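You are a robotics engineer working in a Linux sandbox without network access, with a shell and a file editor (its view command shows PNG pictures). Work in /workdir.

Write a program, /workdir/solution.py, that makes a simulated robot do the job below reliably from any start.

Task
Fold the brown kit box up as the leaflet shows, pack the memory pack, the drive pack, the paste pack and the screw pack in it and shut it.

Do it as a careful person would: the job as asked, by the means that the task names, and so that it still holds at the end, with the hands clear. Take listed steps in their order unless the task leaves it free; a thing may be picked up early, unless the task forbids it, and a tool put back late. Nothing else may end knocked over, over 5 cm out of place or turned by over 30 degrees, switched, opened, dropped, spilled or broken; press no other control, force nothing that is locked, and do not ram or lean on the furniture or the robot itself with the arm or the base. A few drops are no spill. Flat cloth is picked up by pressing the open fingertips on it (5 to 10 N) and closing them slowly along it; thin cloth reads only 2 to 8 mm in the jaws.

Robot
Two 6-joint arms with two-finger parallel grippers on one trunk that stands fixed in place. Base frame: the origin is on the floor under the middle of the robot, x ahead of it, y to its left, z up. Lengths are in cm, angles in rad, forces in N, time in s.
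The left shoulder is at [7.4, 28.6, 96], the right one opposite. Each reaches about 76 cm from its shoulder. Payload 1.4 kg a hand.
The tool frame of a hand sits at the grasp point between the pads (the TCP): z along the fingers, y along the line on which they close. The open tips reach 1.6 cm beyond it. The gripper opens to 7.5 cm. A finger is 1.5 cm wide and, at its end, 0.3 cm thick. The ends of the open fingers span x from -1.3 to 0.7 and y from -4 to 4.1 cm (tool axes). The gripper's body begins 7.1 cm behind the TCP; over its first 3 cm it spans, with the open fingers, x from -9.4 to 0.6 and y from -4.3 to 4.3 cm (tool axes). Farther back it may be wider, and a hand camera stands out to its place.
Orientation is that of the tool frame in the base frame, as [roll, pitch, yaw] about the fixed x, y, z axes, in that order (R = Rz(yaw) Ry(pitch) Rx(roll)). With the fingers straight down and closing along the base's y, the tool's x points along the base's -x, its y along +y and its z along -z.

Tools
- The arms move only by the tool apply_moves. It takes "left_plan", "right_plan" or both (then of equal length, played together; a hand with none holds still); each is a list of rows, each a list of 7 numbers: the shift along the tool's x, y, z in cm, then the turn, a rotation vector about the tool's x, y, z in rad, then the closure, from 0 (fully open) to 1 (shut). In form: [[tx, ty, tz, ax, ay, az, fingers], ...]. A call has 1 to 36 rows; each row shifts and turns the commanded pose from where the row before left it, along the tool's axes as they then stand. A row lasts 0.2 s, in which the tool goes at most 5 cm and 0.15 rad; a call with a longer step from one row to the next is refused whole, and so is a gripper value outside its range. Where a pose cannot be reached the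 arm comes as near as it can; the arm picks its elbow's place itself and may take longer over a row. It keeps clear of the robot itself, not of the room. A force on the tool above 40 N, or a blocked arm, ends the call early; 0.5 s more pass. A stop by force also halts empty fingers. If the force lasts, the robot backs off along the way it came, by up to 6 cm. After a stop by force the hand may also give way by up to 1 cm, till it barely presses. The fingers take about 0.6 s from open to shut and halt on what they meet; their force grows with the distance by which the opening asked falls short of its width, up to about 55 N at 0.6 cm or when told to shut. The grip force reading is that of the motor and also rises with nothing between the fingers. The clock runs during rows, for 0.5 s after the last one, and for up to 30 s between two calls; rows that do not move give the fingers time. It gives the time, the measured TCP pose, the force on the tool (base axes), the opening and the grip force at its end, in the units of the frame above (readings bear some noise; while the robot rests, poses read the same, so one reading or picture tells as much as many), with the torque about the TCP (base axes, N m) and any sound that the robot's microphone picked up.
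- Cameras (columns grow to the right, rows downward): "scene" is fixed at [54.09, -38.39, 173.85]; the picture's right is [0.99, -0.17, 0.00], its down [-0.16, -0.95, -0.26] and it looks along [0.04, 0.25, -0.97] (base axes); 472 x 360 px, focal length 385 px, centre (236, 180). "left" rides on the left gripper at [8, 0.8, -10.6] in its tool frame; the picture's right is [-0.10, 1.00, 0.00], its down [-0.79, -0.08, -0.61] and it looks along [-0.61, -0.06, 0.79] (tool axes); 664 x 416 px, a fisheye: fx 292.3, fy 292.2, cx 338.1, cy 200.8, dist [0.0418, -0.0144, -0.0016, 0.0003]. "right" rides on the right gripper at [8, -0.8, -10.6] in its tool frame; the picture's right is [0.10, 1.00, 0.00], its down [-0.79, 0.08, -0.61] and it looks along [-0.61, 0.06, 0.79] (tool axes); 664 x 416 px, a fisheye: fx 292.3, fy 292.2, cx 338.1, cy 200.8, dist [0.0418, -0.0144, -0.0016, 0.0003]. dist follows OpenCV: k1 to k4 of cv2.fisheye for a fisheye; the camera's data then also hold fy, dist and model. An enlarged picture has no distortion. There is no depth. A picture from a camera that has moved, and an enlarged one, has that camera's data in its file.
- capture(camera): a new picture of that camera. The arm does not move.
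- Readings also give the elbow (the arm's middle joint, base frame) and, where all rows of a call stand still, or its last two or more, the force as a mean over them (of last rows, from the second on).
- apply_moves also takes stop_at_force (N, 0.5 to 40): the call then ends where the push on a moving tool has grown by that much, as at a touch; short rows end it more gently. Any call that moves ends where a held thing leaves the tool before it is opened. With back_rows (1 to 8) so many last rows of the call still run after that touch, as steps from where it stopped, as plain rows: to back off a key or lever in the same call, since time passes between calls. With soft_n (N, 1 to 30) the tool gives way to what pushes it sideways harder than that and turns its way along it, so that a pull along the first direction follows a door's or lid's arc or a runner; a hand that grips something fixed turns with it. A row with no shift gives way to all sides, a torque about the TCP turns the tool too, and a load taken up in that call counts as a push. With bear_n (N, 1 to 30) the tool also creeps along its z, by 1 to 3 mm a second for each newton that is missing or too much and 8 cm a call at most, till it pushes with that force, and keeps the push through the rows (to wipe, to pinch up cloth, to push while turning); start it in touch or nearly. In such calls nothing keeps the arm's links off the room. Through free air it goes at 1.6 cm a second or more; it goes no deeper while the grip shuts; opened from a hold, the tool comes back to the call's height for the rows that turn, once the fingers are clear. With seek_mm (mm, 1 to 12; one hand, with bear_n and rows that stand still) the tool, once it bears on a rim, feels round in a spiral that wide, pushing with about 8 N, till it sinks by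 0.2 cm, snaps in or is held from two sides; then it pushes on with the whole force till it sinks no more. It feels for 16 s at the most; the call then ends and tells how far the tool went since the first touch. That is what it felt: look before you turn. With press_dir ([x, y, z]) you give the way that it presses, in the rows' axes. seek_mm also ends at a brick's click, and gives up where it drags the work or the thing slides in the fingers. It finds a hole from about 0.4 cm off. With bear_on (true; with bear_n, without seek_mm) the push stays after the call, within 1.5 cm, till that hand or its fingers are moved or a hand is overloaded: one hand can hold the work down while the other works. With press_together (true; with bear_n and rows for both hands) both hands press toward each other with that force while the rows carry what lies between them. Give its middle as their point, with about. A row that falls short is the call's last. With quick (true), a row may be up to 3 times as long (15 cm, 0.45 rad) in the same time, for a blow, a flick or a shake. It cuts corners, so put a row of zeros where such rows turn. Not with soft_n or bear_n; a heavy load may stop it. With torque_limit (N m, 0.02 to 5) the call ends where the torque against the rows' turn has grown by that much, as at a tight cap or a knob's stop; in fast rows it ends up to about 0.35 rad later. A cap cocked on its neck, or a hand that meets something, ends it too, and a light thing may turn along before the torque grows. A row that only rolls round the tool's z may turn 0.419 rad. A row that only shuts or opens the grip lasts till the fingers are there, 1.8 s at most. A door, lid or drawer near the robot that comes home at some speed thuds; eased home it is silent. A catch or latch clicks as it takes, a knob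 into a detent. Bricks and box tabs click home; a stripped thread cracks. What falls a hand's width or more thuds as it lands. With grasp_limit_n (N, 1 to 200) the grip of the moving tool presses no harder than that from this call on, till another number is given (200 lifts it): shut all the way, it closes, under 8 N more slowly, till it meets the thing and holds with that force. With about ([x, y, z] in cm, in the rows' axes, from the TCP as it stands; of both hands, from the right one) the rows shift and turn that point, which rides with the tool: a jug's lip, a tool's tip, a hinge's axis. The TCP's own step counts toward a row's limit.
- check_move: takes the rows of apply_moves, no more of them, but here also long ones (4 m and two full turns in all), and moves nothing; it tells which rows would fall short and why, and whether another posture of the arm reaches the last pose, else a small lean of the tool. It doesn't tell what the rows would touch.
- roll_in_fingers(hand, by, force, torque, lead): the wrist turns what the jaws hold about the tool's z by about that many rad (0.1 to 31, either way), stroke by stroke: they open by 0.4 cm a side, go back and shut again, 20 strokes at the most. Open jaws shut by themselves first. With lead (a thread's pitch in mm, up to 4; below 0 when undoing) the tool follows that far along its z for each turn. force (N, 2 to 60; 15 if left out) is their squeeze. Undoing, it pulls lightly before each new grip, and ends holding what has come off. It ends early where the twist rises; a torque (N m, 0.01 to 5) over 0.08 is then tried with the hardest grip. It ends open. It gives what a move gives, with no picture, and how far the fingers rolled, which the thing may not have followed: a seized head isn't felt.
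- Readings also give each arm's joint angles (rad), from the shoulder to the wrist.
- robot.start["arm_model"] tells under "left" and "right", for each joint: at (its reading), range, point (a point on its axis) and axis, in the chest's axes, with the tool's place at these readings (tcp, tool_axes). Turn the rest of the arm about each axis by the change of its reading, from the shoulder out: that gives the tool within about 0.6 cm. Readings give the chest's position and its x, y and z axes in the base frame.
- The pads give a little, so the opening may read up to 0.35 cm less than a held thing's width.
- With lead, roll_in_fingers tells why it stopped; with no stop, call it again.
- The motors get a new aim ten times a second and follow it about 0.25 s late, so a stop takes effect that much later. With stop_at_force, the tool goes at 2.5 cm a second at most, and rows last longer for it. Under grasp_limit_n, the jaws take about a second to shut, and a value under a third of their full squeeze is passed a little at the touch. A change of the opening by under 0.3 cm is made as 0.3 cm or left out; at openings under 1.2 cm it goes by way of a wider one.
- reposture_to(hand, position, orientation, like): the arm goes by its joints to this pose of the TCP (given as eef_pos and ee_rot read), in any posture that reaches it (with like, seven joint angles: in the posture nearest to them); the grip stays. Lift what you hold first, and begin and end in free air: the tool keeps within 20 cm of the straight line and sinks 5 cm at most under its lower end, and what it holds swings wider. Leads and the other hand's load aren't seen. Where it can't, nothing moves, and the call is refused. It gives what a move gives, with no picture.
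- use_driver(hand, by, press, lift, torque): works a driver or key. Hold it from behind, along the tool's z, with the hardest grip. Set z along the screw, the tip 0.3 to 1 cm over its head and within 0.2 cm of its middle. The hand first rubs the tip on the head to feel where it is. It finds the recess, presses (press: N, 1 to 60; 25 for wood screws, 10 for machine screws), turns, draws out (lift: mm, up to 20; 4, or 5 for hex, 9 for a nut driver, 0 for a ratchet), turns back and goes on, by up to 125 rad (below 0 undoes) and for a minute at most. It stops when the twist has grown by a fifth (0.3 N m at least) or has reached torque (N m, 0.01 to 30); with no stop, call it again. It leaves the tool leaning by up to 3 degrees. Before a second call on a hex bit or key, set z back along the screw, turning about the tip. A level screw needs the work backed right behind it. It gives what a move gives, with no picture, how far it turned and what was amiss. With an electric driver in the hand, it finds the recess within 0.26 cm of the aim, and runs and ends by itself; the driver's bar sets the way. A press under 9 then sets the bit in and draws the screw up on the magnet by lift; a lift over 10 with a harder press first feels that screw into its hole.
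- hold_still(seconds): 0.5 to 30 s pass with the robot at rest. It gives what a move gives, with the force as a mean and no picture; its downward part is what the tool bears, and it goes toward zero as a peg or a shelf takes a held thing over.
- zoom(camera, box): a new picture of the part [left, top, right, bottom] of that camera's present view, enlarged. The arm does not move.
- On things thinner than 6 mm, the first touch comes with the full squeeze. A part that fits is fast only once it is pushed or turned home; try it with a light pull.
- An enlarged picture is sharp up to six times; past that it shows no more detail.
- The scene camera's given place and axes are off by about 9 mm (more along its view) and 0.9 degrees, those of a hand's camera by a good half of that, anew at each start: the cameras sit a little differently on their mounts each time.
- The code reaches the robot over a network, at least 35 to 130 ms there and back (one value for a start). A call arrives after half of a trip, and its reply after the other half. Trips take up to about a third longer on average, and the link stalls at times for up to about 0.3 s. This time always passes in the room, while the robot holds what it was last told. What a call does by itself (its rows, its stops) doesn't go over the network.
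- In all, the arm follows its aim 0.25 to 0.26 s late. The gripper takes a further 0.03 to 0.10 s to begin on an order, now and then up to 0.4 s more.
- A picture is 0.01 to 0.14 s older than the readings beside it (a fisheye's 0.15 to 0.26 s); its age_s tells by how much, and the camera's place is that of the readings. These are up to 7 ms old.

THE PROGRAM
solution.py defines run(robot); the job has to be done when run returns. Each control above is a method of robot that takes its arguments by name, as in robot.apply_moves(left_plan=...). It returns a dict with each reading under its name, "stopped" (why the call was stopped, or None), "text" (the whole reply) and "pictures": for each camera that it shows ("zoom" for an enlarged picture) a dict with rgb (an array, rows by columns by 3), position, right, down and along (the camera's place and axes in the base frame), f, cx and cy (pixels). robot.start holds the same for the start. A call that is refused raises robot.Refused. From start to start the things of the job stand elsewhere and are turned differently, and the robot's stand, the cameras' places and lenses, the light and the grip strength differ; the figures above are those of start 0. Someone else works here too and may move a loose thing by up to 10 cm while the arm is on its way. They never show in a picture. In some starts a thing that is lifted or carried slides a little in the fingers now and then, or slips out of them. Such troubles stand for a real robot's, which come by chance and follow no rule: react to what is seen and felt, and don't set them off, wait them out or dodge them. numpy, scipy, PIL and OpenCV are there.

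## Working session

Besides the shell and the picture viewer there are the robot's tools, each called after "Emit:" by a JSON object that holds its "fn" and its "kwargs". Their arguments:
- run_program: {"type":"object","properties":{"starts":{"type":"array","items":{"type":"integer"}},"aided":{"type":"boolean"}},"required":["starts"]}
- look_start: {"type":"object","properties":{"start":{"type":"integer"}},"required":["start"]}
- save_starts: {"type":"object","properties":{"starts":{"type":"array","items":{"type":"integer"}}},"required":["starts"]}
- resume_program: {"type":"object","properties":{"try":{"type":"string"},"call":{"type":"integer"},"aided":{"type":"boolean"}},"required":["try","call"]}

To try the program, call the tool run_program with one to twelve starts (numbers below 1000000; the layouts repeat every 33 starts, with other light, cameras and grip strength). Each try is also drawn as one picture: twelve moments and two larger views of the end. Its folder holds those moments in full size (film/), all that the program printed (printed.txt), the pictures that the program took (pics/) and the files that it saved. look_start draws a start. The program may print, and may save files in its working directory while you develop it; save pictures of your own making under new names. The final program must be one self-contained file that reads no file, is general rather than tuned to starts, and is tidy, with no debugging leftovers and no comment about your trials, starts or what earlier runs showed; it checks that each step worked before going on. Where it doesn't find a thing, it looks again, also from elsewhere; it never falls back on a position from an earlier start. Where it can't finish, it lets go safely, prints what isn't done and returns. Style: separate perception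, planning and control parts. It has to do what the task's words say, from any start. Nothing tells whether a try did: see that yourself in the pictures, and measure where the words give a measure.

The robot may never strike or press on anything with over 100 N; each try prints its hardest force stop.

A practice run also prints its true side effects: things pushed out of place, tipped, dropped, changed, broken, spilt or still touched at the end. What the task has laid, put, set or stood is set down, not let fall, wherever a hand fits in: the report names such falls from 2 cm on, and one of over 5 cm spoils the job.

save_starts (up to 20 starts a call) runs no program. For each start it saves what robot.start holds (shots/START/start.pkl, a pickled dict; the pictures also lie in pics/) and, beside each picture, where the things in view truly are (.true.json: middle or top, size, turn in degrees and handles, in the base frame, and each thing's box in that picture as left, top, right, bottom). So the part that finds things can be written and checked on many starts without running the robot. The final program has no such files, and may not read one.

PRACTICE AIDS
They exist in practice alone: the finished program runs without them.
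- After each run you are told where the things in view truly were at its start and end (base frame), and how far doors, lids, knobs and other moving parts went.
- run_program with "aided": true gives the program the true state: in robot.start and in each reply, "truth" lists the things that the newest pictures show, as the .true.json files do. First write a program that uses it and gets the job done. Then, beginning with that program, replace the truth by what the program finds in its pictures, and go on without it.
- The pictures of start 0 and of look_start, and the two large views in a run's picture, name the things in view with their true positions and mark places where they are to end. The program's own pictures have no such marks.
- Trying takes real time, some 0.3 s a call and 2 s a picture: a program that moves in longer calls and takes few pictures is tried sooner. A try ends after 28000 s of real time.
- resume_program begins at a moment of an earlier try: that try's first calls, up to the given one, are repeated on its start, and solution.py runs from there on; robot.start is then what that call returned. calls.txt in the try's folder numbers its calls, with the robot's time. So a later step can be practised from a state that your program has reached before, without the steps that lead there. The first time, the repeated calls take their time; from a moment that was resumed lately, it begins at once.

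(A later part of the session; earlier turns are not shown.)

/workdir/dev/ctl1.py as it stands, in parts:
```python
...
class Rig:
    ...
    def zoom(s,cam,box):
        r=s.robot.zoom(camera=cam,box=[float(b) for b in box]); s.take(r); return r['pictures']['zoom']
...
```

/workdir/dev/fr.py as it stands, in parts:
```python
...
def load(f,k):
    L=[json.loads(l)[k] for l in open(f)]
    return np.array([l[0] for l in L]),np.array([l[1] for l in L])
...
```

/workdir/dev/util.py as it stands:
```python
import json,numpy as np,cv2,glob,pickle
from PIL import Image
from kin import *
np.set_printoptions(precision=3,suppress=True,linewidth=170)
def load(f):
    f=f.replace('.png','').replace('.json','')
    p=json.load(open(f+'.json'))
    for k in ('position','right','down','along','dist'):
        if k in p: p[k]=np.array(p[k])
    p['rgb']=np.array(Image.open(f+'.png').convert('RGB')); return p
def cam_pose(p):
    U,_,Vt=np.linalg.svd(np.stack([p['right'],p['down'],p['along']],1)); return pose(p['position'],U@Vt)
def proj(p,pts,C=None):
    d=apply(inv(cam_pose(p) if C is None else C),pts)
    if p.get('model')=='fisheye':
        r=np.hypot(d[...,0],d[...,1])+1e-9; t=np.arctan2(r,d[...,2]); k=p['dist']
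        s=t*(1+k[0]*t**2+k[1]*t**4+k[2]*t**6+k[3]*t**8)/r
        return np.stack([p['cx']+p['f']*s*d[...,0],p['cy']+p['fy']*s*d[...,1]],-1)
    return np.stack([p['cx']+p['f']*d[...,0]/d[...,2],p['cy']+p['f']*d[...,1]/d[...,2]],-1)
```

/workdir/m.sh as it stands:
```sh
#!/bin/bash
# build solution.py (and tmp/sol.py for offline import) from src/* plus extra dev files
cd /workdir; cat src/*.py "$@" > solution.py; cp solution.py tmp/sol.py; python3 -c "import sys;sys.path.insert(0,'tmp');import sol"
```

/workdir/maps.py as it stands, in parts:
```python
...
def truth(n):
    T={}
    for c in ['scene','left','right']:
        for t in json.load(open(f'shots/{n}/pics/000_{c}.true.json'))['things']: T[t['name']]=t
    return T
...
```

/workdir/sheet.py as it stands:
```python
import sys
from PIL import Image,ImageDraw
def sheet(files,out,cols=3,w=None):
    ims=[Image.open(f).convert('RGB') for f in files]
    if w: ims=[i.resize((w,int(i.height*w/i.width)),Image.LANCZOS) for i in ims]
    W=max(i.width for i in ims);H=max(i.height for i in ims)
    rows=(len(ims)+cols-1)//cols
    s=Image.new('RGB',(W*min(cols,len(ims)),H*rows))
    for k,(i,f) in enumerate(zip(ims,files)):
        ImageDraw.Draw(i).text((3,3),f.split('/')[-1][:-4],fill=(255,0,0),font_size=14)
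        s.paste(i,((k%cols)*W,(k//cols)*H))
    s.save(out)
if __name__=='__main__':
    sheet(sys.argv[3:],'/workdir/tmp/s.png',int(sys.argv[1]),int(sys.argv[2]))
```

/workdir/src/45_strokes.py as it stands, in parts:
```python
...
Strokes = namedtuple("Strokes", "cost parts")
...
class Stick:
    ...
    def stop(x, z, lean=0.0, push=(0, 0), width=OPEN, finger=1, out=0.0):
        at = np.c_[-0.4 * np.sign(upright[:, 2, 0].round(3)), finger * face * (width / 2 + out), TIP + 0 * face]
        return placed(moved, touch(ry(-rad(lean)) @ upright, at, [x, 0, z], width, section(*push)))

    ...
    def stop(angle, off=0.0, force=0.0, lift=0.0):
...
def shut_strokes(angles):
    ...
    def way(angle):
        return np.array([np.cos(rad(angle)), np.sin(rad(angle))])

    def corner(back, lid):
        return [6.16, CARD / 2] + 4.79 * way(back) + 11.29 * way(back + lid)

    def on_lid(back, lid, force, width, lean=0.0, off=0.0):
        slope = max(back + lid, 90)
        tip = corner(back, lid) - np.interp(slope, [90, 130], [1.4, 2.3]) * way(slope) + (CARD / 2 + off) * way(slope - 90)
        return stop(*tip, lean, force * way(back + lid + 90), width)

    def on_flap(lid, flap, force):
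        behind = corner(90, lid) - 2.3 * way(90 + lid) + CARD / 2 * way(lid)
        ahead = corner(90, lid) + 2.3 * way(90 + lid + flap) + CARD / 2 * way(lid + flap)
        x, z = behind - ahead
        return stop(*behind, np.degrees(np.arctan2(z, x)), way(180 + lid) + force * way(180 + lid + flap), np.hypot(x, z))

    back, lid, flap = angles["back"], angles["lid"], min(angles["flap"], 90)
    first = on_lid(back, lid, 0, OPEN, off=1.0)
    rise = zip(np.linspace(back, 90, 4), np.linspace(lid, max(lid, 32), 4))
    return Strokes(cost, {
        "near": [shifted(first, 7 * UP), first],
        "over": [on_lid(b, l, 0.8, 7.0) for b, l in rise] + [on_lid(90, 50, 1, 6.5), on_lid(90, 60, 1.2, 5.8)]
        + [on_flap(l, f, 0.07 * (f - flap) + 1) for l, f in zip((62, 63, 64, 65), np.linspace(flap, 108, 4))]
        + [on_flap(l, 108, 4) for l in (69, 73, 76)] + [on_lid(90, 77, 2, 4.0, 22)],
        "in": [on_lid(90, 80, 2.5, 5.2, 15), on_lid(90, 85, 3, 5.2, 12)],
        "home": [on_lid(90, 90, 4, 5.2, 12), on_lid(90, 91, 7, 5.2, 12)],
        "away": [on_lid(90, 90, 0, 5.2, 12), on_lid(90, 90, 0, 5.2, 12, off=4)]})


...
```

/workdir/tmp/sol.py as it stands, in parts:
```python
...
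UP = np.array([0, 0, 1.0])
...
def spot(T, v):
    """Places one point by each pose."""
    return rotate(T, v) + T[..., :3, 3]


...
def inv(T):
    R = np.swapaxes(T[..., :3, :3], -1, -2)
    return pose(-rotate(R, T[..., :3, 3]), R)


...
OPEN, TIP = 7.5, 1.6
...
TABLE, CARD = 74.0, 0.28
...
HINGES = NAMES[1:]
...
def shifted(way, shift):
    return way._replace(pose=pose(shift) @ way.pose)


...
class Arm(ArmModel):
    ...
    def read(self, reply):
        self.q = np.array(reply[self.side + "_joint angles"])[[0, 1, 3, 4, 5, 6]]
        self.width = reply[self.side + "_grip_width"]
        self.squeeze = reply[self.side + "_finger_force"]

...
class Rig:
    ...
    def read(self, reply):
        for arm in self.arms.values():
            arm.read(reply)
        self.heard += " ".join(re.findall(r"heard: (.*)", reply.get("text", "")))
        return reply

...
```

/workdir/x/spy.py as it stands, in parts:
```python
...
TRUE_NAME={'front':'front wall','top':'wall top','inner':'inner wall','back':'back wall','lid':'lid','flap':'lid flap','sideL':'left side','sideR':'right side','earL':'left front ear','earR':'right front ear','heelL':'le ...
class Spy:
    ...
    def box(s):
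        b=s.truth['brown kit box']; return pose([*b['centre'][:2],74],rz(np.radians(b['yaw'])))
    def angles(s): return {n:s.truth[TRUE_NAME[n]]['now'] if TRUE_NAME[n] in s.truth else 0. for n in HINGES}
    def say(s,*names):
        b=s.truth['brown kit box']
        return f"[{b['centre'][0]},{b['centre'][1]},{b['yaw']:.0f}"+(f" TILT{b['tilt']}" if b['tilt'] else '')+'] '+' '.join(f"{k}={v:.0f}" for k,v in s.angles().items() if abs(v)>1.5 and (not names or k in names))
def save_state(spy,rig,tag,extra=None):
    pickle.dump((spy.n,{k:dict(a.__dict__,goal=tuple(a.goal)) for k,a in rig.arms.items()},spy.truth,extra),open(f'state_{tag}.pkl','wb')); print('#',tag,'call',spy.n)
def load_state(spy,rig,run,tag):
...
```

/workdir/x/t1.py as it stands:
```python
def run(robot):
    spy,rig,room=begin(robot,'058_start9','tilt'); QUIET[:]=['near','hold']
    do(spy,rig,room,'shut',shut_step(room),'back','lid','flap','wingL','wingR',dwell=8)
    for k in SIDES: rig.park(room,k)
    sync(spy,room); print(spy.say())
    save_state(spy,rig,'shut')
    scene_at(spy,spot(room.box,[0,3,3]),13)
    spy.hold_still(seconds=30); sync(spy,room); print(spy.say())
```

```bash
cd /workdir; cat runs/057_start9/printed.txt; python3 - <<'E'
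import json
t=json.load(open('shots/9/pics/'+[f for f in __import__('os').listdir('shots/9/pics') if 'scene.true' in f][0]))
for x in t['things']: print({k:v for k,v in x.items() if k not in('box',)})
E
```

```text
shut left cost 0.9 z [ 0.15 -0.09 -0.98] ('hold', array([ 7.  , -5.85]), np.float64(-7.0))
 ~ m -0.1,-0.1,0.3 f 0.1,-0.8,-1.0 [34.0,9.3,-22] back=30 lid=18 flap=100 wingL=102 wingR=94
 ~ m 0.0,-0.0,-0.1 f -0.0,-0.4,-0.4 [34.0,9.3,-22] back=30 lid=28 flap=100 wingL=102 wingR=94
 ~ m 0.1,0.1,-0.1 f -0.2,-0.9,-0.2 [34.0,9.3,-22] back=63 lid=37 flap=100 wingL=102 wingR=94
 ~ m -0.2,0.1,-0.2 f 0.1,-0.7,-0.1 [34.0,9.3,-22] back=83 lid=42 flap=100 wingL=102 wingR=94
 ~ m -0.0,-0.1,-0.0 f 0.1,-1.0,-0.7 [34.0,9.3,-22] back=90 lid=44 flap=100 wingL=102 wingR=94
 ~ m -0.3,0.0,-0.2 f 1.0,-0.7,0.5 [34.0,9.3,-22] back=90 lid=56 flap=100 wingL=102 wingR=94
 over m -0.3,0.0,-0.2 f 1.0,-0.7,0.5 [34.0,9.3,-22] back=90 lid=56 flap=100 wingL=102 wingR=94
 ~ m 0.2,-0.2,-0.1 f -0.3,-0.3,-0.5 [34.2,8.7,-22] back=90 lid=62 flap=100 wingL=102 wingR=94
 ~ m 0.0,-0.1,-0.1 f -0.4,0.1,-0.5 [34.1,8.7,-22] back=90 lid=70 flap=100 wingL=102 wingR=94
 ~ m 0.0,0.3,-0.1 f -0.4,-0.5,-0.7 [33.5,8.6,-20] back=90 lid=75 flap=100 wingL=102 wingR=94
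 ~ m -0.1,0.2,-0.0 f -0.4,-0.6,-0.9 [33.4,8.6,-20] back=90 lid=82 flap=100 wingL=102 wingR=94
 in m -0.1,0.2,-0.0 f -0.4,-0.6,-0.9 [33.4,8.6,-20] back=90 lid=82 flap=100 wingL=102 wingR=94
 home m -0.2,0.3,-0.6 f -0.6,0.3,-4.2 [33.3,8.7,-20] back=90 lid=93 flap=101 wingL=102 wingR=94
 away m 0.1,0.2,0.1 f 0.2,-0.7,-0.7 [33.2,8.0,-20] back=86 lid=80 flap=101 wingL=102 wingR=94
 -> True [33.2,8.0,-20] back=86 lid=80 flap=101 wingL=102 wingR=94
[33.2,8.0,-20] front=90 top=81 inner=98 back=51 lid=54 flap=101 sideL=90 earL=90 heelL=89 wingL=102 sideR=90 earR=90 heelR=89 wingR=94
# shut call 428
{'name': 'brown kit box', 'centre': [45.8, 12.2, 74.1], 'size': [18.3, 12.3, 0.3], 'yaw': -29.0, 'tilt': 0, 'foot_top_z': [74.0, 74.3]}
{'name': 'memory pack', 'centre': [63.8, -6.5, 75.2], 'size': [8.5, 4.2, 1.7], 'yaw': -46.0, 'tilt': 0, 'foot_top_z': [74.4, 76.1]}
{'name': 'brown kit box inside', 'top': [45.9, 12.3, 74.3], 'size': [15.6, 8.6], 'yaw': -29.0}
{'name': 'drive pack', 'centre': [68.8, -1.6, 75.2], 'size': [9.8, 4.0, 1.7], 'yaw': -46.0, 'tilt': 0, 'foot_top_z': [74.4, 76.1]}
{'name': 'paste pack', 'centre': [58.7, -11.3, 75.3], 'size': [8.0, 2.8, 1.8], 'yaw': -46.0, 'tilt': 0, 'foot_top_z': [74.4, 76.2]}
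{'name': 'screw pack', 'centre': [53.8, -15.9, 75.3], 'size': [5.0, 3.4, 1.8], 'yaw': -46.0, 'tilt': 0, 'foot_top_z': [74.4, 76.2]}
{'name': 'brown kit box left front ear', 'centre': [31.5, 10.2, 74.1], 'handles': [[31.2, 7.7, 74.1]], 'moves': 'turns', 'axis': [-0.87, 0.49, 0.0], 'pivot': [32.9, 12.8, 74.1], 'now': -0.0, 'shut_open': [90.0, 0.0]}
{'name': 'brown kit box left side', 'centre': [35.8, 17.8, 74.1], 'moves': 'turns', 'axis': [0.49, 0.87, 0.0], 'pivot': [37.9, 16.6, 74.1], 'now': 0.0, 'shut_open': [90.0, 0.0]}
{'name': 'brown kit box front wall', 'centre': [41.7, 4.7, 74.1], 'moves': 'turns', 'axis': [-0.87, 0.49, 0.0], 'pivot': [42.8, 6.8, 74.1], 'now': -0.0, 'shut_open': [90.0, 0.0]}
{'name': 'brown kit box wall top', 'centre': [40.3, 2.3, 74.1], 'moves': 'turns', 'axis': [-0.87, 0.49, 0.0], 'pivot': [40.5, 2.6, 74.1], 'now': -0.0, 'shut_open': [90.0, 0.0]}
{'name': 'brown kit box inner wall', 'centre': [39.0, -0.1, 74.1], 'handles': [[38.2, -1.4, 74.1]], 'moves': 'turns', 'axis': [-0.87, 0.49, 0.0], 'pivot': [40.2, 2.0, 74.1], 'now': -0.0, 'shut_open': [90.0, 0.0]}
{'name': 'brown kit box left back ear', 'centre': [39.9, 25.2, 74.1], 'handles': [[41.8, 26.6, 74.1]], 'moves': 'turns', 'axis': [0.87, -0.49, 0.0], 'pivot': [38.5, 22.9, 74.1], 'now': 0.0, 'shut_open': [90.0, 0.0]}
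{'name': 'brown kit box back wall', 'centre': [50.0, 19.7, 74.1], 'moves': 'turns', 'axis': [0.87, -0.49, 0.0], 'pivot': [48.9, 17.5, 74.1], 'now': -0.0, 'shut_open': [90.0, 0.0]}
{'name': 'brown kit box right front ear', 'centre': [51.7, -1.1, 74.1], 'handles': [[50.2, -2.9, 74.1]], 'moves': 'turns', 'axis': [-0.87, 0.49, 0.0], 'pivot': [53.1, 1.4, 74.1], 'now': -0.0, 'shut_open': [90.0, 0.0]}
{'name': 'brown kit box left lid wing', 'centre': [45.0, 32.0, 74.1], 'handles': [[44.3, 33.7, 74.1]], 'moves': 'turns', 'axis': [0.49, 0.87, 0.0], 'pivot': [46.4, 30.9, 74.1], 'now': 0.0, 'shut_open': [90.0, 0.0]}
{'name': 'brown kit box right side', 'centre': [55.9, 6.5, 74.1], 'moves': 'turns', 'axis': [-0.49, -0.87, 0.0], 'pivot': [53.8, 7.7, 74.1], 'now': 0.0, 'shut_open': [90.0, 0.0]}
```

View /workdir/tmp/leaf.png

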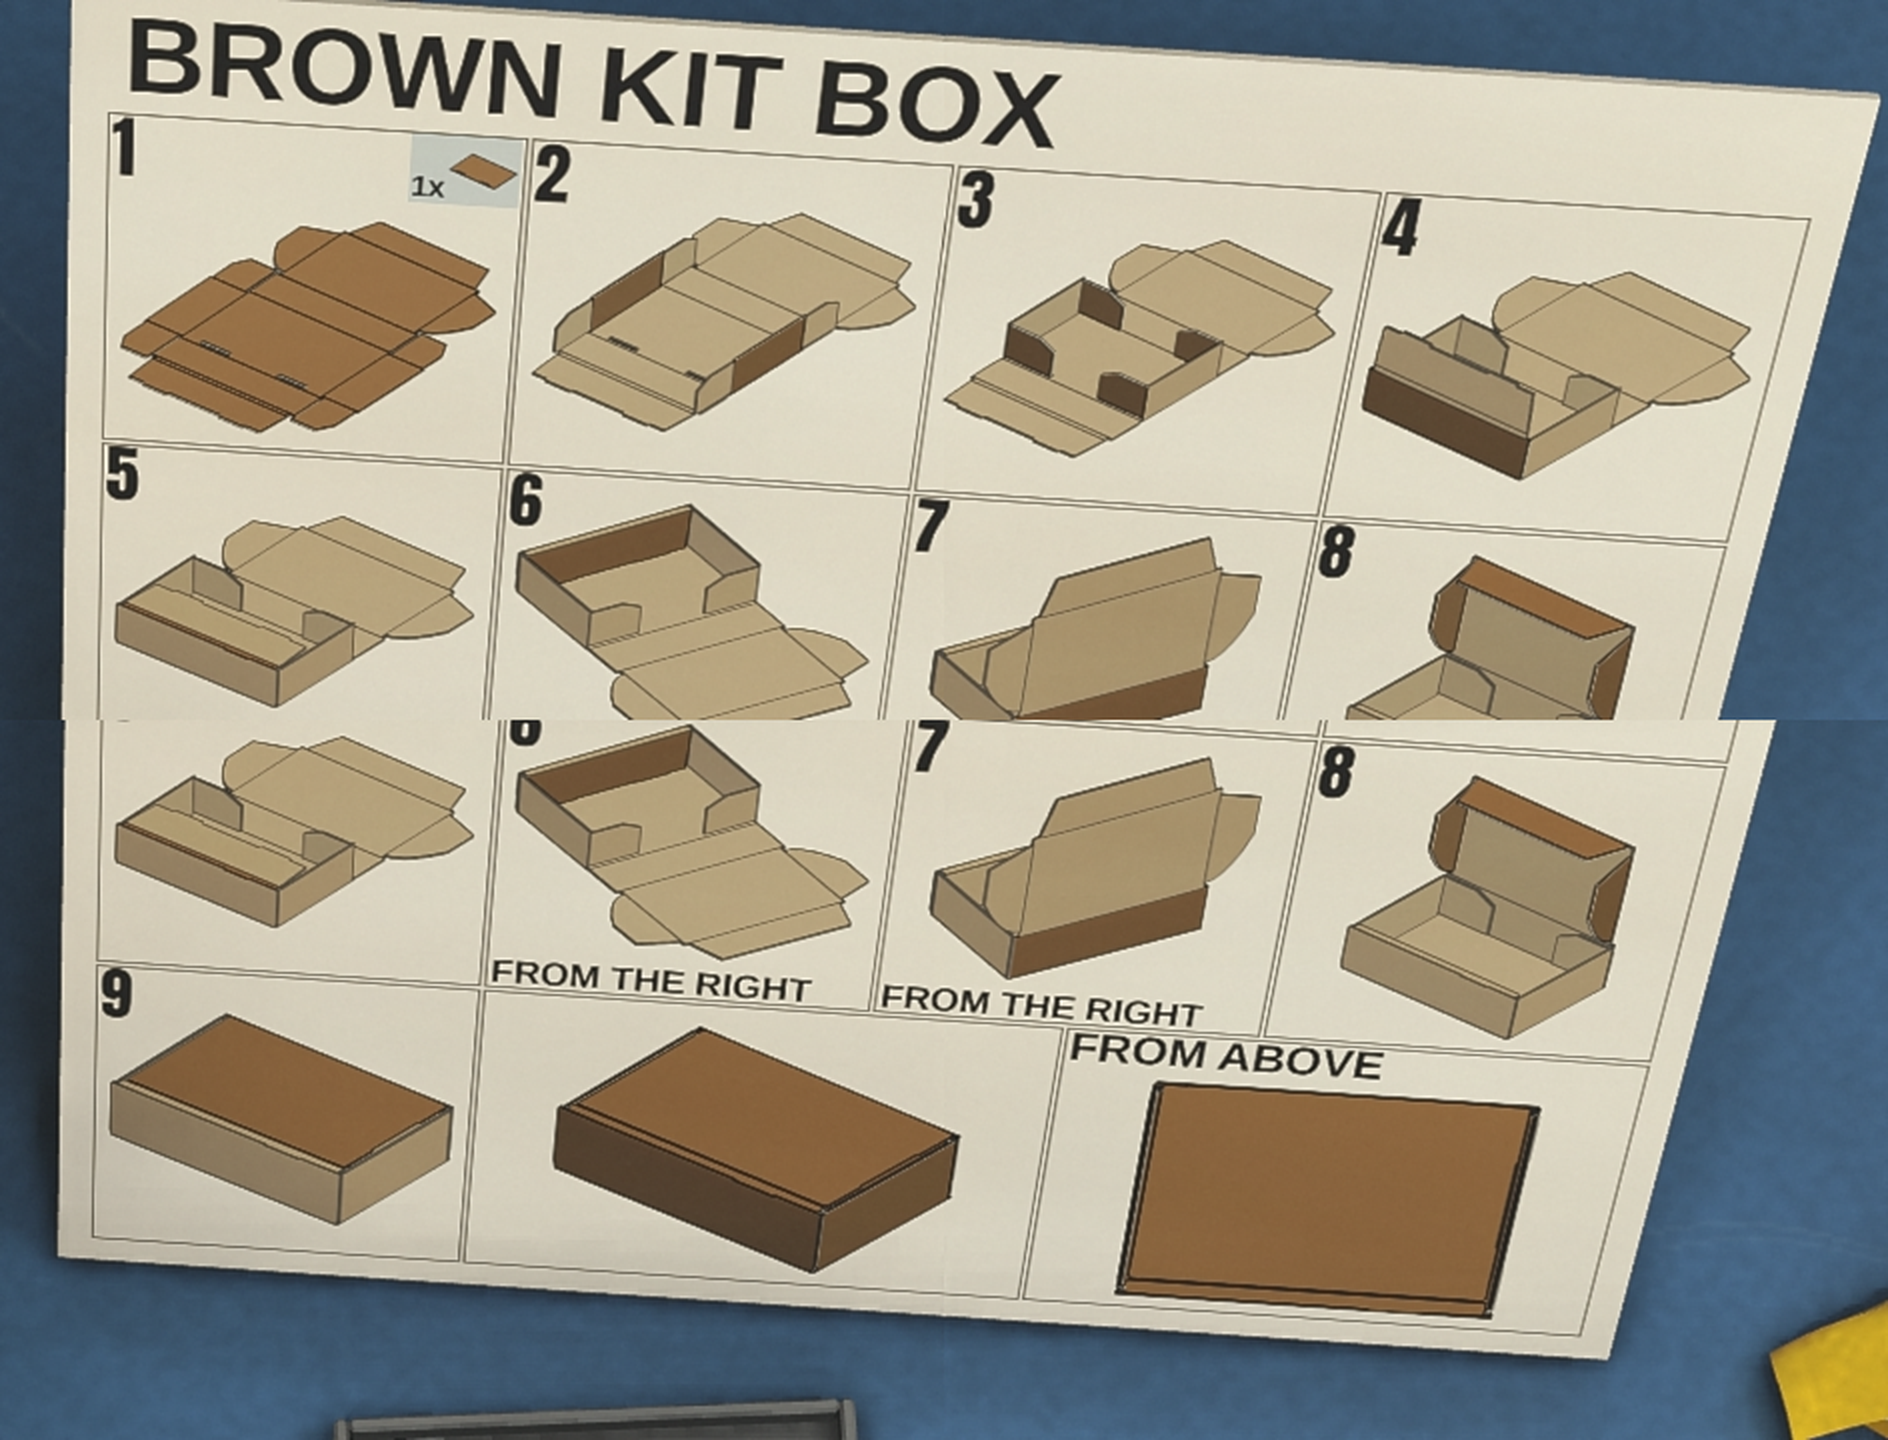

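```bash
cd /workdir; python3 - <<'E'
s=open('src/45_strokes.py').read()
a=s.index("    def on_flap(lid, flap, force):"); b=s.index('        "in": [on_lid(90, 80')
s=s[:a]+'''    def on_flap(lid, flap, down, off, press):
        behind = corner(88, lid) - 3.0 * way(88 + lid) + (CARD / 2 + off) * way(lid - 2)
        ahead = corner(88, lid) + down * way(88 + lid + flap) + CARD / 2 * way(lid + flap - 2)
        x, z = behind - ahead
        force = press * way(178 + lid) + 0.22 * (flap - rest + 14) / down * way(178 + lid + flap)
        return stop(*ahead, np.degrees(np.arctan2(z, x)), force, np.hypot(x, z), -1)

    back, lid, rest = angles["back"], angles["lid"], min(angles["flap"], 90)
    first = on_lid(back, lid, 0, OPEN, off=1.0)
    rise = zip(np.linspace(back, 90, 4), np.linspace(lid, max(lid, 32), 4))
    return Strokes(cost, {
        "near": [shifted(first, 7 * UP), first],
        "over": [on_lid(b, l, 0.8, 7.0) for b, l in rise] + [on_lid(90, 50, 1, 6.5), on_lid(90, 60, 1.2, 6.3)]
        + [on_flap(l, f, 3.1, 0.4, 0) for l, f in zip((63, 64, 65, 66), np.linspace(rest, 104, 4))]
        + [on_flap(l, 104, down, 0, 1.5) for l, down in ((69, 2.9), (73, 2.4), (78, 1.9))] + [on_lid(90, 78, 2, 4.5, 22)],
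'''+s[b:]
open('src/45_strokes.py','w').write(s)
s=open('x/spy.py').read()
s=s.replace("""    def angles(s): return {n:s.truth[TRUE_NAME[n]]['now'] if TRUE_NAME[n] in s.truth else 0. for n in HINGES}""","""    def angles(s):
        a={n:s.truth[TRUE_NAME[n]]['now'] if TRUE_NAME[n] in s.truth else 0. for n in HINGES}
        seen=[t['name'][14:] for t in s.last.get('truth',[]) or []]
        if 'lid' in seen and 'back wall' not in seen and not s.truth['brown kit box']['tilt']:
            p=spot(inv(s.box()),s.truth['lid']['pivot']); a['back']=np.degrees(np.arctan2(p[2]-.14,p[1]-6.16))
        return a""")
open('x/spy.py','w').write(s)
E
./m.sh x/spy.py x/t1.py
```

```text
(no output)
```

Emit:
{"fn": "resume_program", "kwargs": {"try": "058_start9", "call": 405, "aided": true}}

```text
start 9: the program ran to its end; ended at 943 s after 40 calls; force stops 0; side effects: none; picture: runs/060_start9/film.png
truly, at the start (base frame, cm): brown kit box middle [45.8, 12.2, 74.1], turned -29.0 degrees; memory pack middle [63.8, -6.5, 75.2], turned -46.0 degrees; brown kit box inside top [45.9, 12.3, 74.3], turned -29.0 degrees; drive pack middle [68.8, -1.6, 75.2], turned -46.0 degrees; paste pack middle [58.7, -11.3, 75.3], turned -46.0 degrees; screw pack middle [53.8, -15.9, 75.3], turned -46.0 degrees; brown kit box left front ear middle [31.5, 10.2, 74.1], turned to -0.0 degrees (shut 90.0, open 0.0); brown kit box left side middle [35.8, 17.8, 74.1], turned to 0.0 degrees (shut 90.0, open 0.0); brown kit box front wall middle [41.7, 4.7, 74.1], turned to -0.0 degrees (shut 90.0, open 0.0); brown kit box wall top middle [40.3, 2.3, 74.1], turned to -0.0 degrees (shut 90.0, open 0.0); brown kit box inner wall middle [39.0, -0.1, 74.1], turned to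 -0.0 degrees (shut 90.0, open 0.0); brown kit box left back ear middle [39.9, 25.2, 74.1], turned to 0.0 degrees (shut 90.0, open 0.0); brown kit box back wall middle [50.0, 19.7, 74.1], turned to -0.0 degrees (shut 90.0, open 0.0); brown kit box right front ear middle [51.7, -1.1, 74.1], turned to -0.0 degrees (shut 90.0, open 0.0); brown kit box left lid wing middle [45.0, 32.0, 74.1], turned to 0.0 degrees (shut 90.0, open 0.0); brown kit box right side middle [55.9, 6.5, 74.1], turned to 0.0 degrees (shut 90.0, open 0.0)
truly, at the end (base frame, cm): brown kit box middle [38.7, 3.8, 74.2], turned -34.0 degrees; memory pack middle [63.8, -6.5, 75.2], turned -46.0 degrees; brown kit box inside top [38.8, 3.9, 74.3], turned -34.0 degrees; drive pack middle [68.8, -1.6, 75.2], turned -46.0 degrees; paste pack middle [58.7, -11.3, 75.3], turned -46.0 degrees; screw pack middle [53.8, -15.9, 75.3], turned -46.0 degrees; brown kit box left back ear middle [36.7, 12.2, 76.5], turned to 89.4 degrees (shut 90.0, open 0.0); brown kit box left lid wing middle [32.2, 8.9, 76.9], turned to 101.7 degrees (shut 90.0, open 0.0); brown kit box left side middle [31.2, 8.9, 76.6], turned to 90.2 degrees (shut 90.0, open 0.0); brown kit box back wall middle [42.3, 8.9, 76.6], turned to 87.6 degrees (shut 90.0, open 0.0); brown kit box lid middle [39.1, 4.3, 78.6], turned to 95.7 degrees (shut 90.0, open 0.0); brown kit box wall top middle [35.4, -1.1, 79.0], turned to 81.9 degrees (shut 90.0, open 0.0); brown kit box front wall middle [35.3, -1.3, 76.6], turned to 89.5 degrees (shut 90.0, open 0.0); brown kit box right back ear middle [47.4, 4.9, 76.6], turned to 89.6 degrees (shut 90.0, open 0.0); brown kit box inner wall middle [35.7, -0.8, 76.7], turned to 97.2 degrees (shut 90.0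, open 0.0); brown kit box lid flap middle [35.9, -0.4, 76.3], turned to 83.9 degrees (shut 90.0, open 0.0)
truly, parts that move: brown kit box left front ear turns from 90 (shut) to 0 (open) degrees: -0 at the start, -0 to -0 on the way, -0 at the end; brown kit box left side turns from 90 (shut) to 0 (open) degrees: 0 at the start, 0 to 90.2 on the way, 90.2 at the end; brown kit box front wall turns from 90 (shut) to 0 (open) degrees: -0 at the start, -0 to 89.6 on the way, 89.5 at the end; brown kit box wall top turns from 90 (shut) to 0 (open) degrees: -0 at the start, -0 to 81.9 on the way, 81.9 at the end; brown kit box inner wall turns from 90 (shut) to 0 (open) degrees: -0 at the start, -0 to 98.5 on the way, 97.2 at the end; brown kit box left back ear turns from 90 (shut) to 0 (open) degrees: 0 at the start, 0 to 90.9 on the way, 89.4 at the end; brown kit box back wall turns from 90 (shut) to 0 (open) degrees: -0 at the start, -0 to 87.6 on the way, 87.6 at the end; brown kit box right front ear turns from 90 (shut) to 0 (open) degrees: -0 at the start, -0 to -0 on the way, -0 at the end
shut left cost 1.8 z [ 0.17  0.   -0.98] ('hold', array([ 8.4 , -5.85]), np.float64(-10.0))
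 ~ m 0.1,-0.0,-0.1 f -0.1,-0.6,0.7 [39.8,4.0,-41] back=30 lid=17 flap=66 wingL=102 wingR=94
 ~ m -0.2,-0.2,-0.2 f -0.1,-0.7,0.8 [39.8,4.0,-40] back=47 lid=28 flap=66 wingL=102 wingR=94
 ~ m -0.2,0.1,-0.1 f 0.2,-0.8,0.7 [39.7,4.0,-40] back=63 lid=37 flap=66 wingL=102 wingR=94
 ~ m -0.0,0.1,0.2 f 0.3,-0.8,-1.1 [39.6,3.9,-40] back=75 lid=48 flap=66 wingL=102 wingR=94
 ~ m 0.2,-0.1,-0.1 f -0.1,-0.8,-0.6 [39.6,3.9,-39] back=90 lid=49 flap=66 wingL=102 wingR=94
 ~ m 0.2,-0.1,0.1 f -0.3,-0.6,-1.4 [39.6,3.9,-39] back=90 lid=57 flap=66 wingL=102 wingR=94
 ~ m -0.0,0.1,-0.2 f -0.4,0.6,0.1 [39.5,3.9,-39] back=89 lid=57 flap=85 wingL=102 wingR=94
 ~ m 0.1,0.3,-0.0 f -0.4,1.0,-0.6 [39.5,3.9,-39] back=87 lid=61 flap=93 wingL=102 wingR=94
 ~ m -0.0,0.4,0.2 f -0.2,1.5,-1.6 [39.5,3.9,-39] back=84 lid=65 flap=100 wingL=102 wingR=94
 ~ m -0.1,0.4,0.1 f -0.0,0.2,-2.2 [39.7,4.0,-40] back=83 lid=66 flap=107 wingL=102 wingR=94
 ~ m -0.1,-0.2,-0.4 f -0.3,0.6,-0.4 [39.8,4.0,-41] back=86 lid=75 flap=96 wingL=102 wingR=94
 ~ m -0.1,0.2,0.1 f -0.1,1.3,-1.6 [40.0,4.1,-42] back=85 lid=76 flap=97 wingL=102 wingR=94
 ~ m -0.1,0.5,0.1 f -0.4,-0.1,-2.3 [40.4,4.2,-44] back=85 lid=79 flap=94 wingL=102 wingR=94
 ~ m 0.1,-0.8,-0.4 f 0.8,1.5,0.4 [38.7,3.7,-34] back=87 lid=90 flap=90 wingL=102 wingR=94
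 over m 0.1,-0.8,-0.4 f 0.8,1.5,0.4 [38.7,3.7,-34] back=87 lid=90 flap=90 wingL=102 wingR=94
 ~ m -0.1,-0.2,-0.4 f -0.3,0.2,0.9 [38.7,3.8,-34] back=87 lid=90 flap=90 wingL=102 wingR=94
 ~ m 0.0,0.1,-0.0 f -0.0,0.1,0.1 [38.7,3.8,-34] back=87 lid=90 flap=90 wingL=102 wingR=94
 in m 0.0,0.1,-0.0 f -0.0,0.1,0.1 [38.7,3.8,-34] back=87 lid=90 flap=90 wingL=102 wingR=94
 home m -0.2,-0.1,-0.4 f -0.1,0.1,-5.7 [38.7,3.8,-34] back=88 lid=96 flap=84 wingL=102 wingR=94
 away m -0.0,-0.1,-0.2 f -0.1,0.1,-0.0 [38.7,3.8,-34] back=88 lid=96 flap=84 wingL=102 wingR=94
 -> True [38.7,3.8,-34] back=88 lid=96 flap=84 wingL=102 wingR=94
[38.7,3.8,-34] front=90 top=82 inner=97 back=88 lid=96 flap=84 sideL=90 earL=90 heelL=89 wingL=102 sideR=90 earR=90 heelR=90 wingR=94
# shut call 442
[38.7,3.8,-34] front=90 top=82 inner=97 back=88 lid=96 flap=84 sideL=90 earL=90 heelL=89 wingL=102 sideR=90 earR=90 heelR=90 wingR=94
```

```bash
cd /workdir
ls runs/0[4-6]*/pics/*zoom.png | tr '\n' ' '; cat runs/058_start9/pics/*zoom.json; python3 -c "
from PIL import Image;import glob
for f in glob.glob('runs/058*/pics/*zoom.png'): print(Image.open(f).size)"; python3 sheet.py 2 760 runs/058_start9/pics/*zoom.png runs/060_start9/pics/*zoom.png $(ls runs/046_start9/pics/*zoom.png | head -2)
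```

```text
runs/043_start9/pics/223_zoom.png runs/044_start9/pics/250_zoom.png runs/045_start9/pics/278_zoom.png runs/045_start9/pics/299_zoom.png runs/046_start9/pics/285_zoom.png runs/047_start9/pics/289_zoom.png runs/048_start9/pics/294_zoom.png runs/052_start9/pics/358_zoom.png runs/053_start9/pics/365_zoom.png runs/057_start9/pics/495_zoom.png runs/058_start9/pics/469_zoom.png runs/059_start9/pics/512_zoom.png runs/060_start9/pics/511_zoom.png {"position": [60.54, -40.58, 178.33], "right": [0.9939, -0.11, 0.0], "down": [-0.1034, -0.9349, -0.3394], "along": [0.0373, 0.3373, -0.9406], "f": 1251.8, "cx": 484.7, "cy": 290.0, "age_s": 0.087}(472, 360)
```

View /workdir/tmp/s.png

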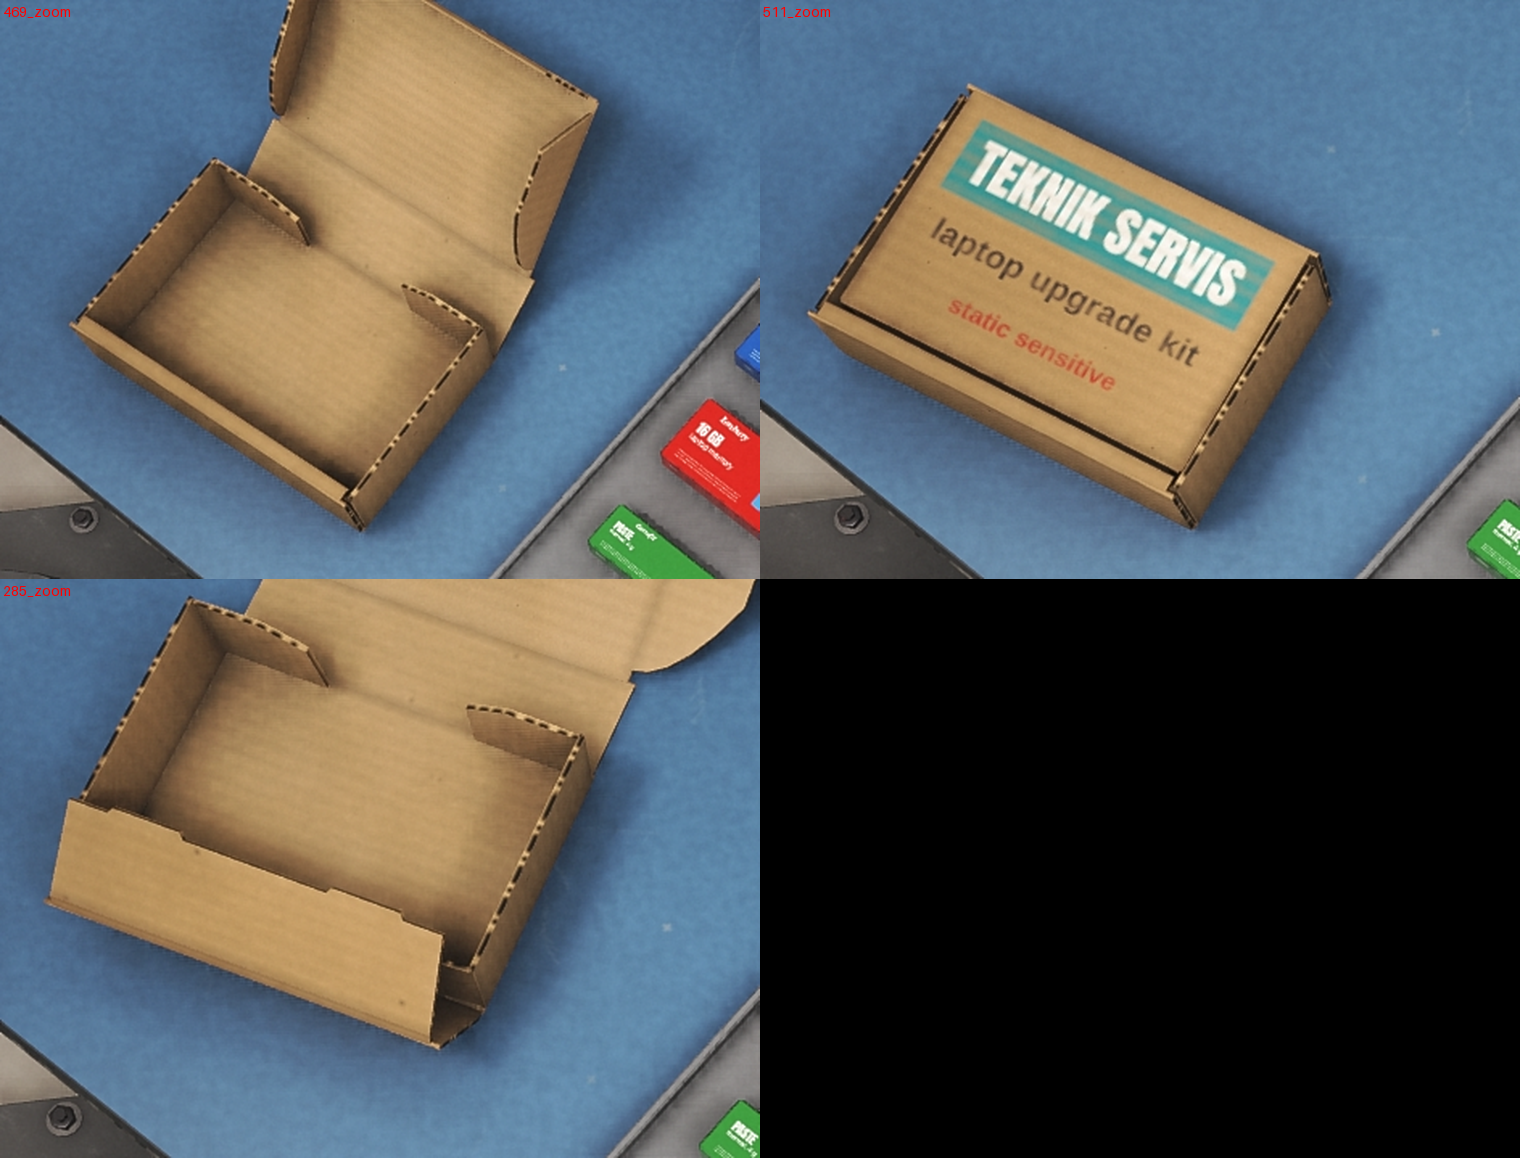

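```bash
cd /workdir; wc -l dev/{util,fit0,errfit,errfit_lib,cal,mkcal}.py; cat dev/cal.py dev/errfit_lib.py dev/mkcal.py | cut -c1-220; ls runs/007_start9 runs/007_start9/pics | head -50 | tr '\n' ' '
```

```text
  19 dev/util.py
  47 dev/fit0.py
  28 dev/errfit.py
  23 dev/errfit_lib.py
   1 dev/cal.py
  22 dev/mkcal.py
 140 total
CAL={0: {'left': [0.007, -0.0118, 0.0042, 0.0602, -0.0042, -0.015, 1.7726, 0.3076, -0.4436, -0.207, 0.0277, -0.025, -0.0017, 0.0004, 0.0021], 'right': [-0.0158, -0.0143, 0.007, 0.005, -0.0115, 0.0174, -0.0397, 0.2711, -0
from util import *
from scipy.optimize import least_squares
def grav(side,q):
    P,A,T=arm_chain(side,q)
    ms=[(1,1.4,(P[1]+P[2])/2),(2,1.0,(P[2]+P[3])/2),(3,0.47,(P[3]+P[4])/2),(4,0.4,P[4]+T[:3,2]*2),(5,0.7,P[4]+T[:3,2]*8+T[:3,0]*.3)]
    return np.array([sum(A[j]@np.cross(c-P[j],[0,0,-9.81*m])/100 for l,m,c in ms if l>=j) for j in range(6)])
def true_pose(side,x,q,ld,g=None):
    g=grav(side,q) if g is None else g
    return pose(x[30:33])@forward(side,q+x[:6]+x[12:18]*g+x[18:24]*np.tanh(g/.1)+x[24:30]*np.sign(ld))
def calib(run,side):
    D=pickle.load(open(f'tmp/{run}.pkl','rb'))
    L=[l for l in D if l['side']==side and l['n']>60 and l['rms']<.5]
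    Q=np.array([inverse(side,np.array(l['T']))[0] for l in L]); G=np.array([grav(side,q) for q in Q])
    lead=np.array([inverse(side,np.array(l['aim']))[0] for l in L])-Q
    def res(x):
        r=[]
        for l,q,g,ld in zip(L,Q,G,lead):
            C=true_pose(side,x,q,ld,g)@l['M']@pose(x[6:9],turn(x[9:12]))
            E=inv(l['C'])@C; e=np.r_[E[:3,3],turn_vec(E[:3,:3])]
            tip=apply(inv(l['M']),[0,0,1.6])
            r.append(np.r_[l['C'][:3,:3]@(apply(E,tip)-tip),e[3:]*20])
        return np.r_[np.ravel(r)/.1,x[:6]/.04,x[6:9]/.4,x[9:12]/.008,(x[12:18]-[0,.001,.0015,.0045,.003,0])/.001,(x[18:24]-[0,0,0,.002,.002,0])/.002,(x[24:30]-[-.003,-.001,0,0,-.001,0])/.002,x[30:]]
    return least_squares(res,np.zeros(33),loss='soft_l1',f_scale=2).x
from util import *
from ctl1 import grav,SAG,PLAY
from scipy.optimize import least_squares
out={}
for n in (0,9,20):
  out[n]={}
  for side in ('left','right'):
    D=pickle.load(open(f'tmp/007_start{n}.pkl','rb'))
    L=[l for l in D if l['side']==side and l['n']>60 and l['rms']<.5]
    Q=np.array([inverse(side,np.array(l['T']))[0] for l in L]); G=np.array([grav(side,q) for q in Q])
    lead=np.array([inverse(side,np.array(l['aim']))[0] for l in L])-Q
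    def res(x):
        r=[]
        for l,q,g,ld in zip(L,Q,G,lead):
            C=pose(x[6:9])@forward(side,q+x[:6]+SAG*g-PLAY*np.sign(ld))@l['M']@pose(x[9:12],turn(x[12:15]))
            E=inv(l['C'])@C; e=np.r_[E[:3,3],turn_vec(E[:3,:3])]
            tip=apply(inv(l['M']),[0,0,1.6])
            r.append(np.r_[l['C'][:3,:3]@(apply(E,tip)-tip),e[3:]*20])
        return np.r_[np.ravel(r)/.1,x[:6]/.04,x[6:9],x[9:12]/.4,x[12:15]/.008]
    x=least_squares(res,np.zeros(15),loss='soft_l1',f_scale=2).x
    out[n][side]=np.round(x,4).tolist(); print(n,side,x,res(x)[:-15].std())
open('dev/cal.py','w').write('CAL='+repr(out)+'\n')
runs/007_start9: calls.txt film film.png log.json pics printed.txt solution.py  runs/007_start9/pics: 000_left.json 000_left.png 000_right.json 000_right.png 000_scene.json 000_scene.png 006_left.json 006_left.png 007_zoom.json 007_zoom.png 011_left.json 011_left.png 012_zoom.json 012_zoom.png 015_left.json 015_left.png 016_zoom.json 016_zoom.png 020_left.json 020_left.png 021_zoom.json 021_zoom.png 024_left.json 024_left.png 025_zoom.json 025_zoom.png 029_left.json 029_left.png 030_zoom.json 030_zoom.png 034_left.json 034_left.png 035_zoom.json 035_zoom.png 039_left.json 039_left.png 040_zoom.json 040_zoom.png 044_left.json 044_left.png 
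```

```bash
cd /workdir; python3 - <<'E'
import json,glob,pickle,numpy as np
S=set()
for n in range(33):
    st=pickle.load(open(f'shots/{n}/start.pkl','rb')); c=st['pictures']['scene']
    t=json.load(open(glob.glob(f'shots/{n}/pics/*scene.true.json')[0]))['things']
    b=[x for x in t if x['name']=='brown kit box']
    for x in t:
        if 'size' in x: S.add((x['name'],tuple(x['size'])))
    print(n,np.round(c['position']),round(c['f']),b and (b[0]['centre'][:2],b[0]['yaw']),end=' | ' if n%2==0 else '\n')
print(S); print({k:v for k,v in st['pictures']['left'].items() if k!='rgb'})
E
python3 sheet.py 6 260 $(for n in $(seq 0 32); do ls shots/$n/pics/*scene.png; done)
```

```text
0 [ 54. -38. 174.] 385 ([39.6, 8.0], -42.0) | 1 [-12.  54. 186.] 494 ([50.0, 22.2], -107.0)
2 [   6. -109.  158.] 494 ([31.7, 23.7], -67.0) | 3 [ 25. -12. 185.] 493 ([38.1, 20.5], -20.0)
4 [ 23. -14. 184.] 417 ([27.9, 20.1], -28.0) | 5 [ 92. -40. 169.] 476 ([37.1, 15.5], -64.0)
6 [  4.  28. 204.] 494 ([51.1, 23.6], -104.0) | 7 [ 55. -62. 212.] 494 ([44.6, 12.0], -50.0)
8 [ 40. -33. 187.] 405 ([42.8, 14.8], -30.0) | 9 [ 61. -41. 178.] 440 ([45.8, 12.2], -29.0)
10 [ 45. -20. 172.] 421 ([39.2, 22.2], -64.0) | 11 [ 57. -33. 178.] 459 ([42.0, 8.2], -54.0)
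12 [ 36. -31. 186.] 472 ([25.5, 20.1], -35.0) | 13 [  5. -10. 216.] 494 ([33.3, 13.7], -19.0)
14 [ 65. -64. 156.] 468 ([42.6, 14.1], -29.0) | 15 [ 45. -42. 207.] 494 ([34.2, 17.4], -62.0)
16 [ 85. -81. 177.] 494 ([49.4, 21.6], -35.0) | 17 [-39. 168. 201.] 494 ([48.3, 18.5], -75.0)
18 [ 27. -30. 212.] 494 ([41.1, 15.3], -32.0) | 19 [ 23.  26. 178.] 416 ([43.7, 19.1], -71.0)
20 [ 26. -33. 184.] 459 ([39.0, 14.3], -50.0) | 21 [ 65. -35. 176.] 434 ([42.2, 6.0], -28.0)
22 [ 51. -25. 180.] 416 ([38.5, 14.8], -56.0) | 23 [ 44. -28. 178.] 440 ([29.5, 16.0], -81.0)
24 [ 50. -31. 176.] 444 ([40.6, 5.3], -23.0) | 25 [ 61. -34. 176.] 432 ([44.1, 6.3], -32.0)
26 [ 48. -36. 182.] 437 ([41.5, 11.8], -40.0) | 27 [ 30. -18. 185.] 436 ([33.5, 25.6], -44.0)
28 [ 50. -21. 177.] 381 ([44.8, 7.6], -61.0) | 29 [ 66. -39. 175.] 458 ([40.8, 10.3], -56.0)
30 [ 14. -20. 180.] 481 ([43.7, 19.0], -105.0) | 31 [ 22. -23. 180.] 449 ([37.7, 19.4], -10.0)
32 [ 59. -34. 175.] 419 ([42.0, 13.0], -42.0) | {('memory pack', (8.5, 4.2, 1.7)), ('screw pack', (5.0, 3.4, 1.8)), ('goods tray', (14.0, 29.0, 1.2)), ('drive pack', (9.8, 4.0, 1.7)), ('paste pack', (8.0, 2.8, 1.8)), ('brown kit box', (18.3, 12.3, 0.3)), ('brown kit box inside', (15.6, 8.6))}
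{'position': array([ 25.68,  21.33, 108.88]), 'right': array([0.1005, 0.9949, 0.004 ]), 'down': array([ 0.7843, -0.0817,  0.615 ]), 'along': array([ 0.6122, -0.0588, -0.7885]), 'f': 292.3, 'cx': 338.1, 'cy': 200.8, 'fy': 292.2, 'dist': array([ 0.0418, -0.0144, -0.0016,  0.0003]), 'model': 'fisheye', 'age_s': 0.211}
```

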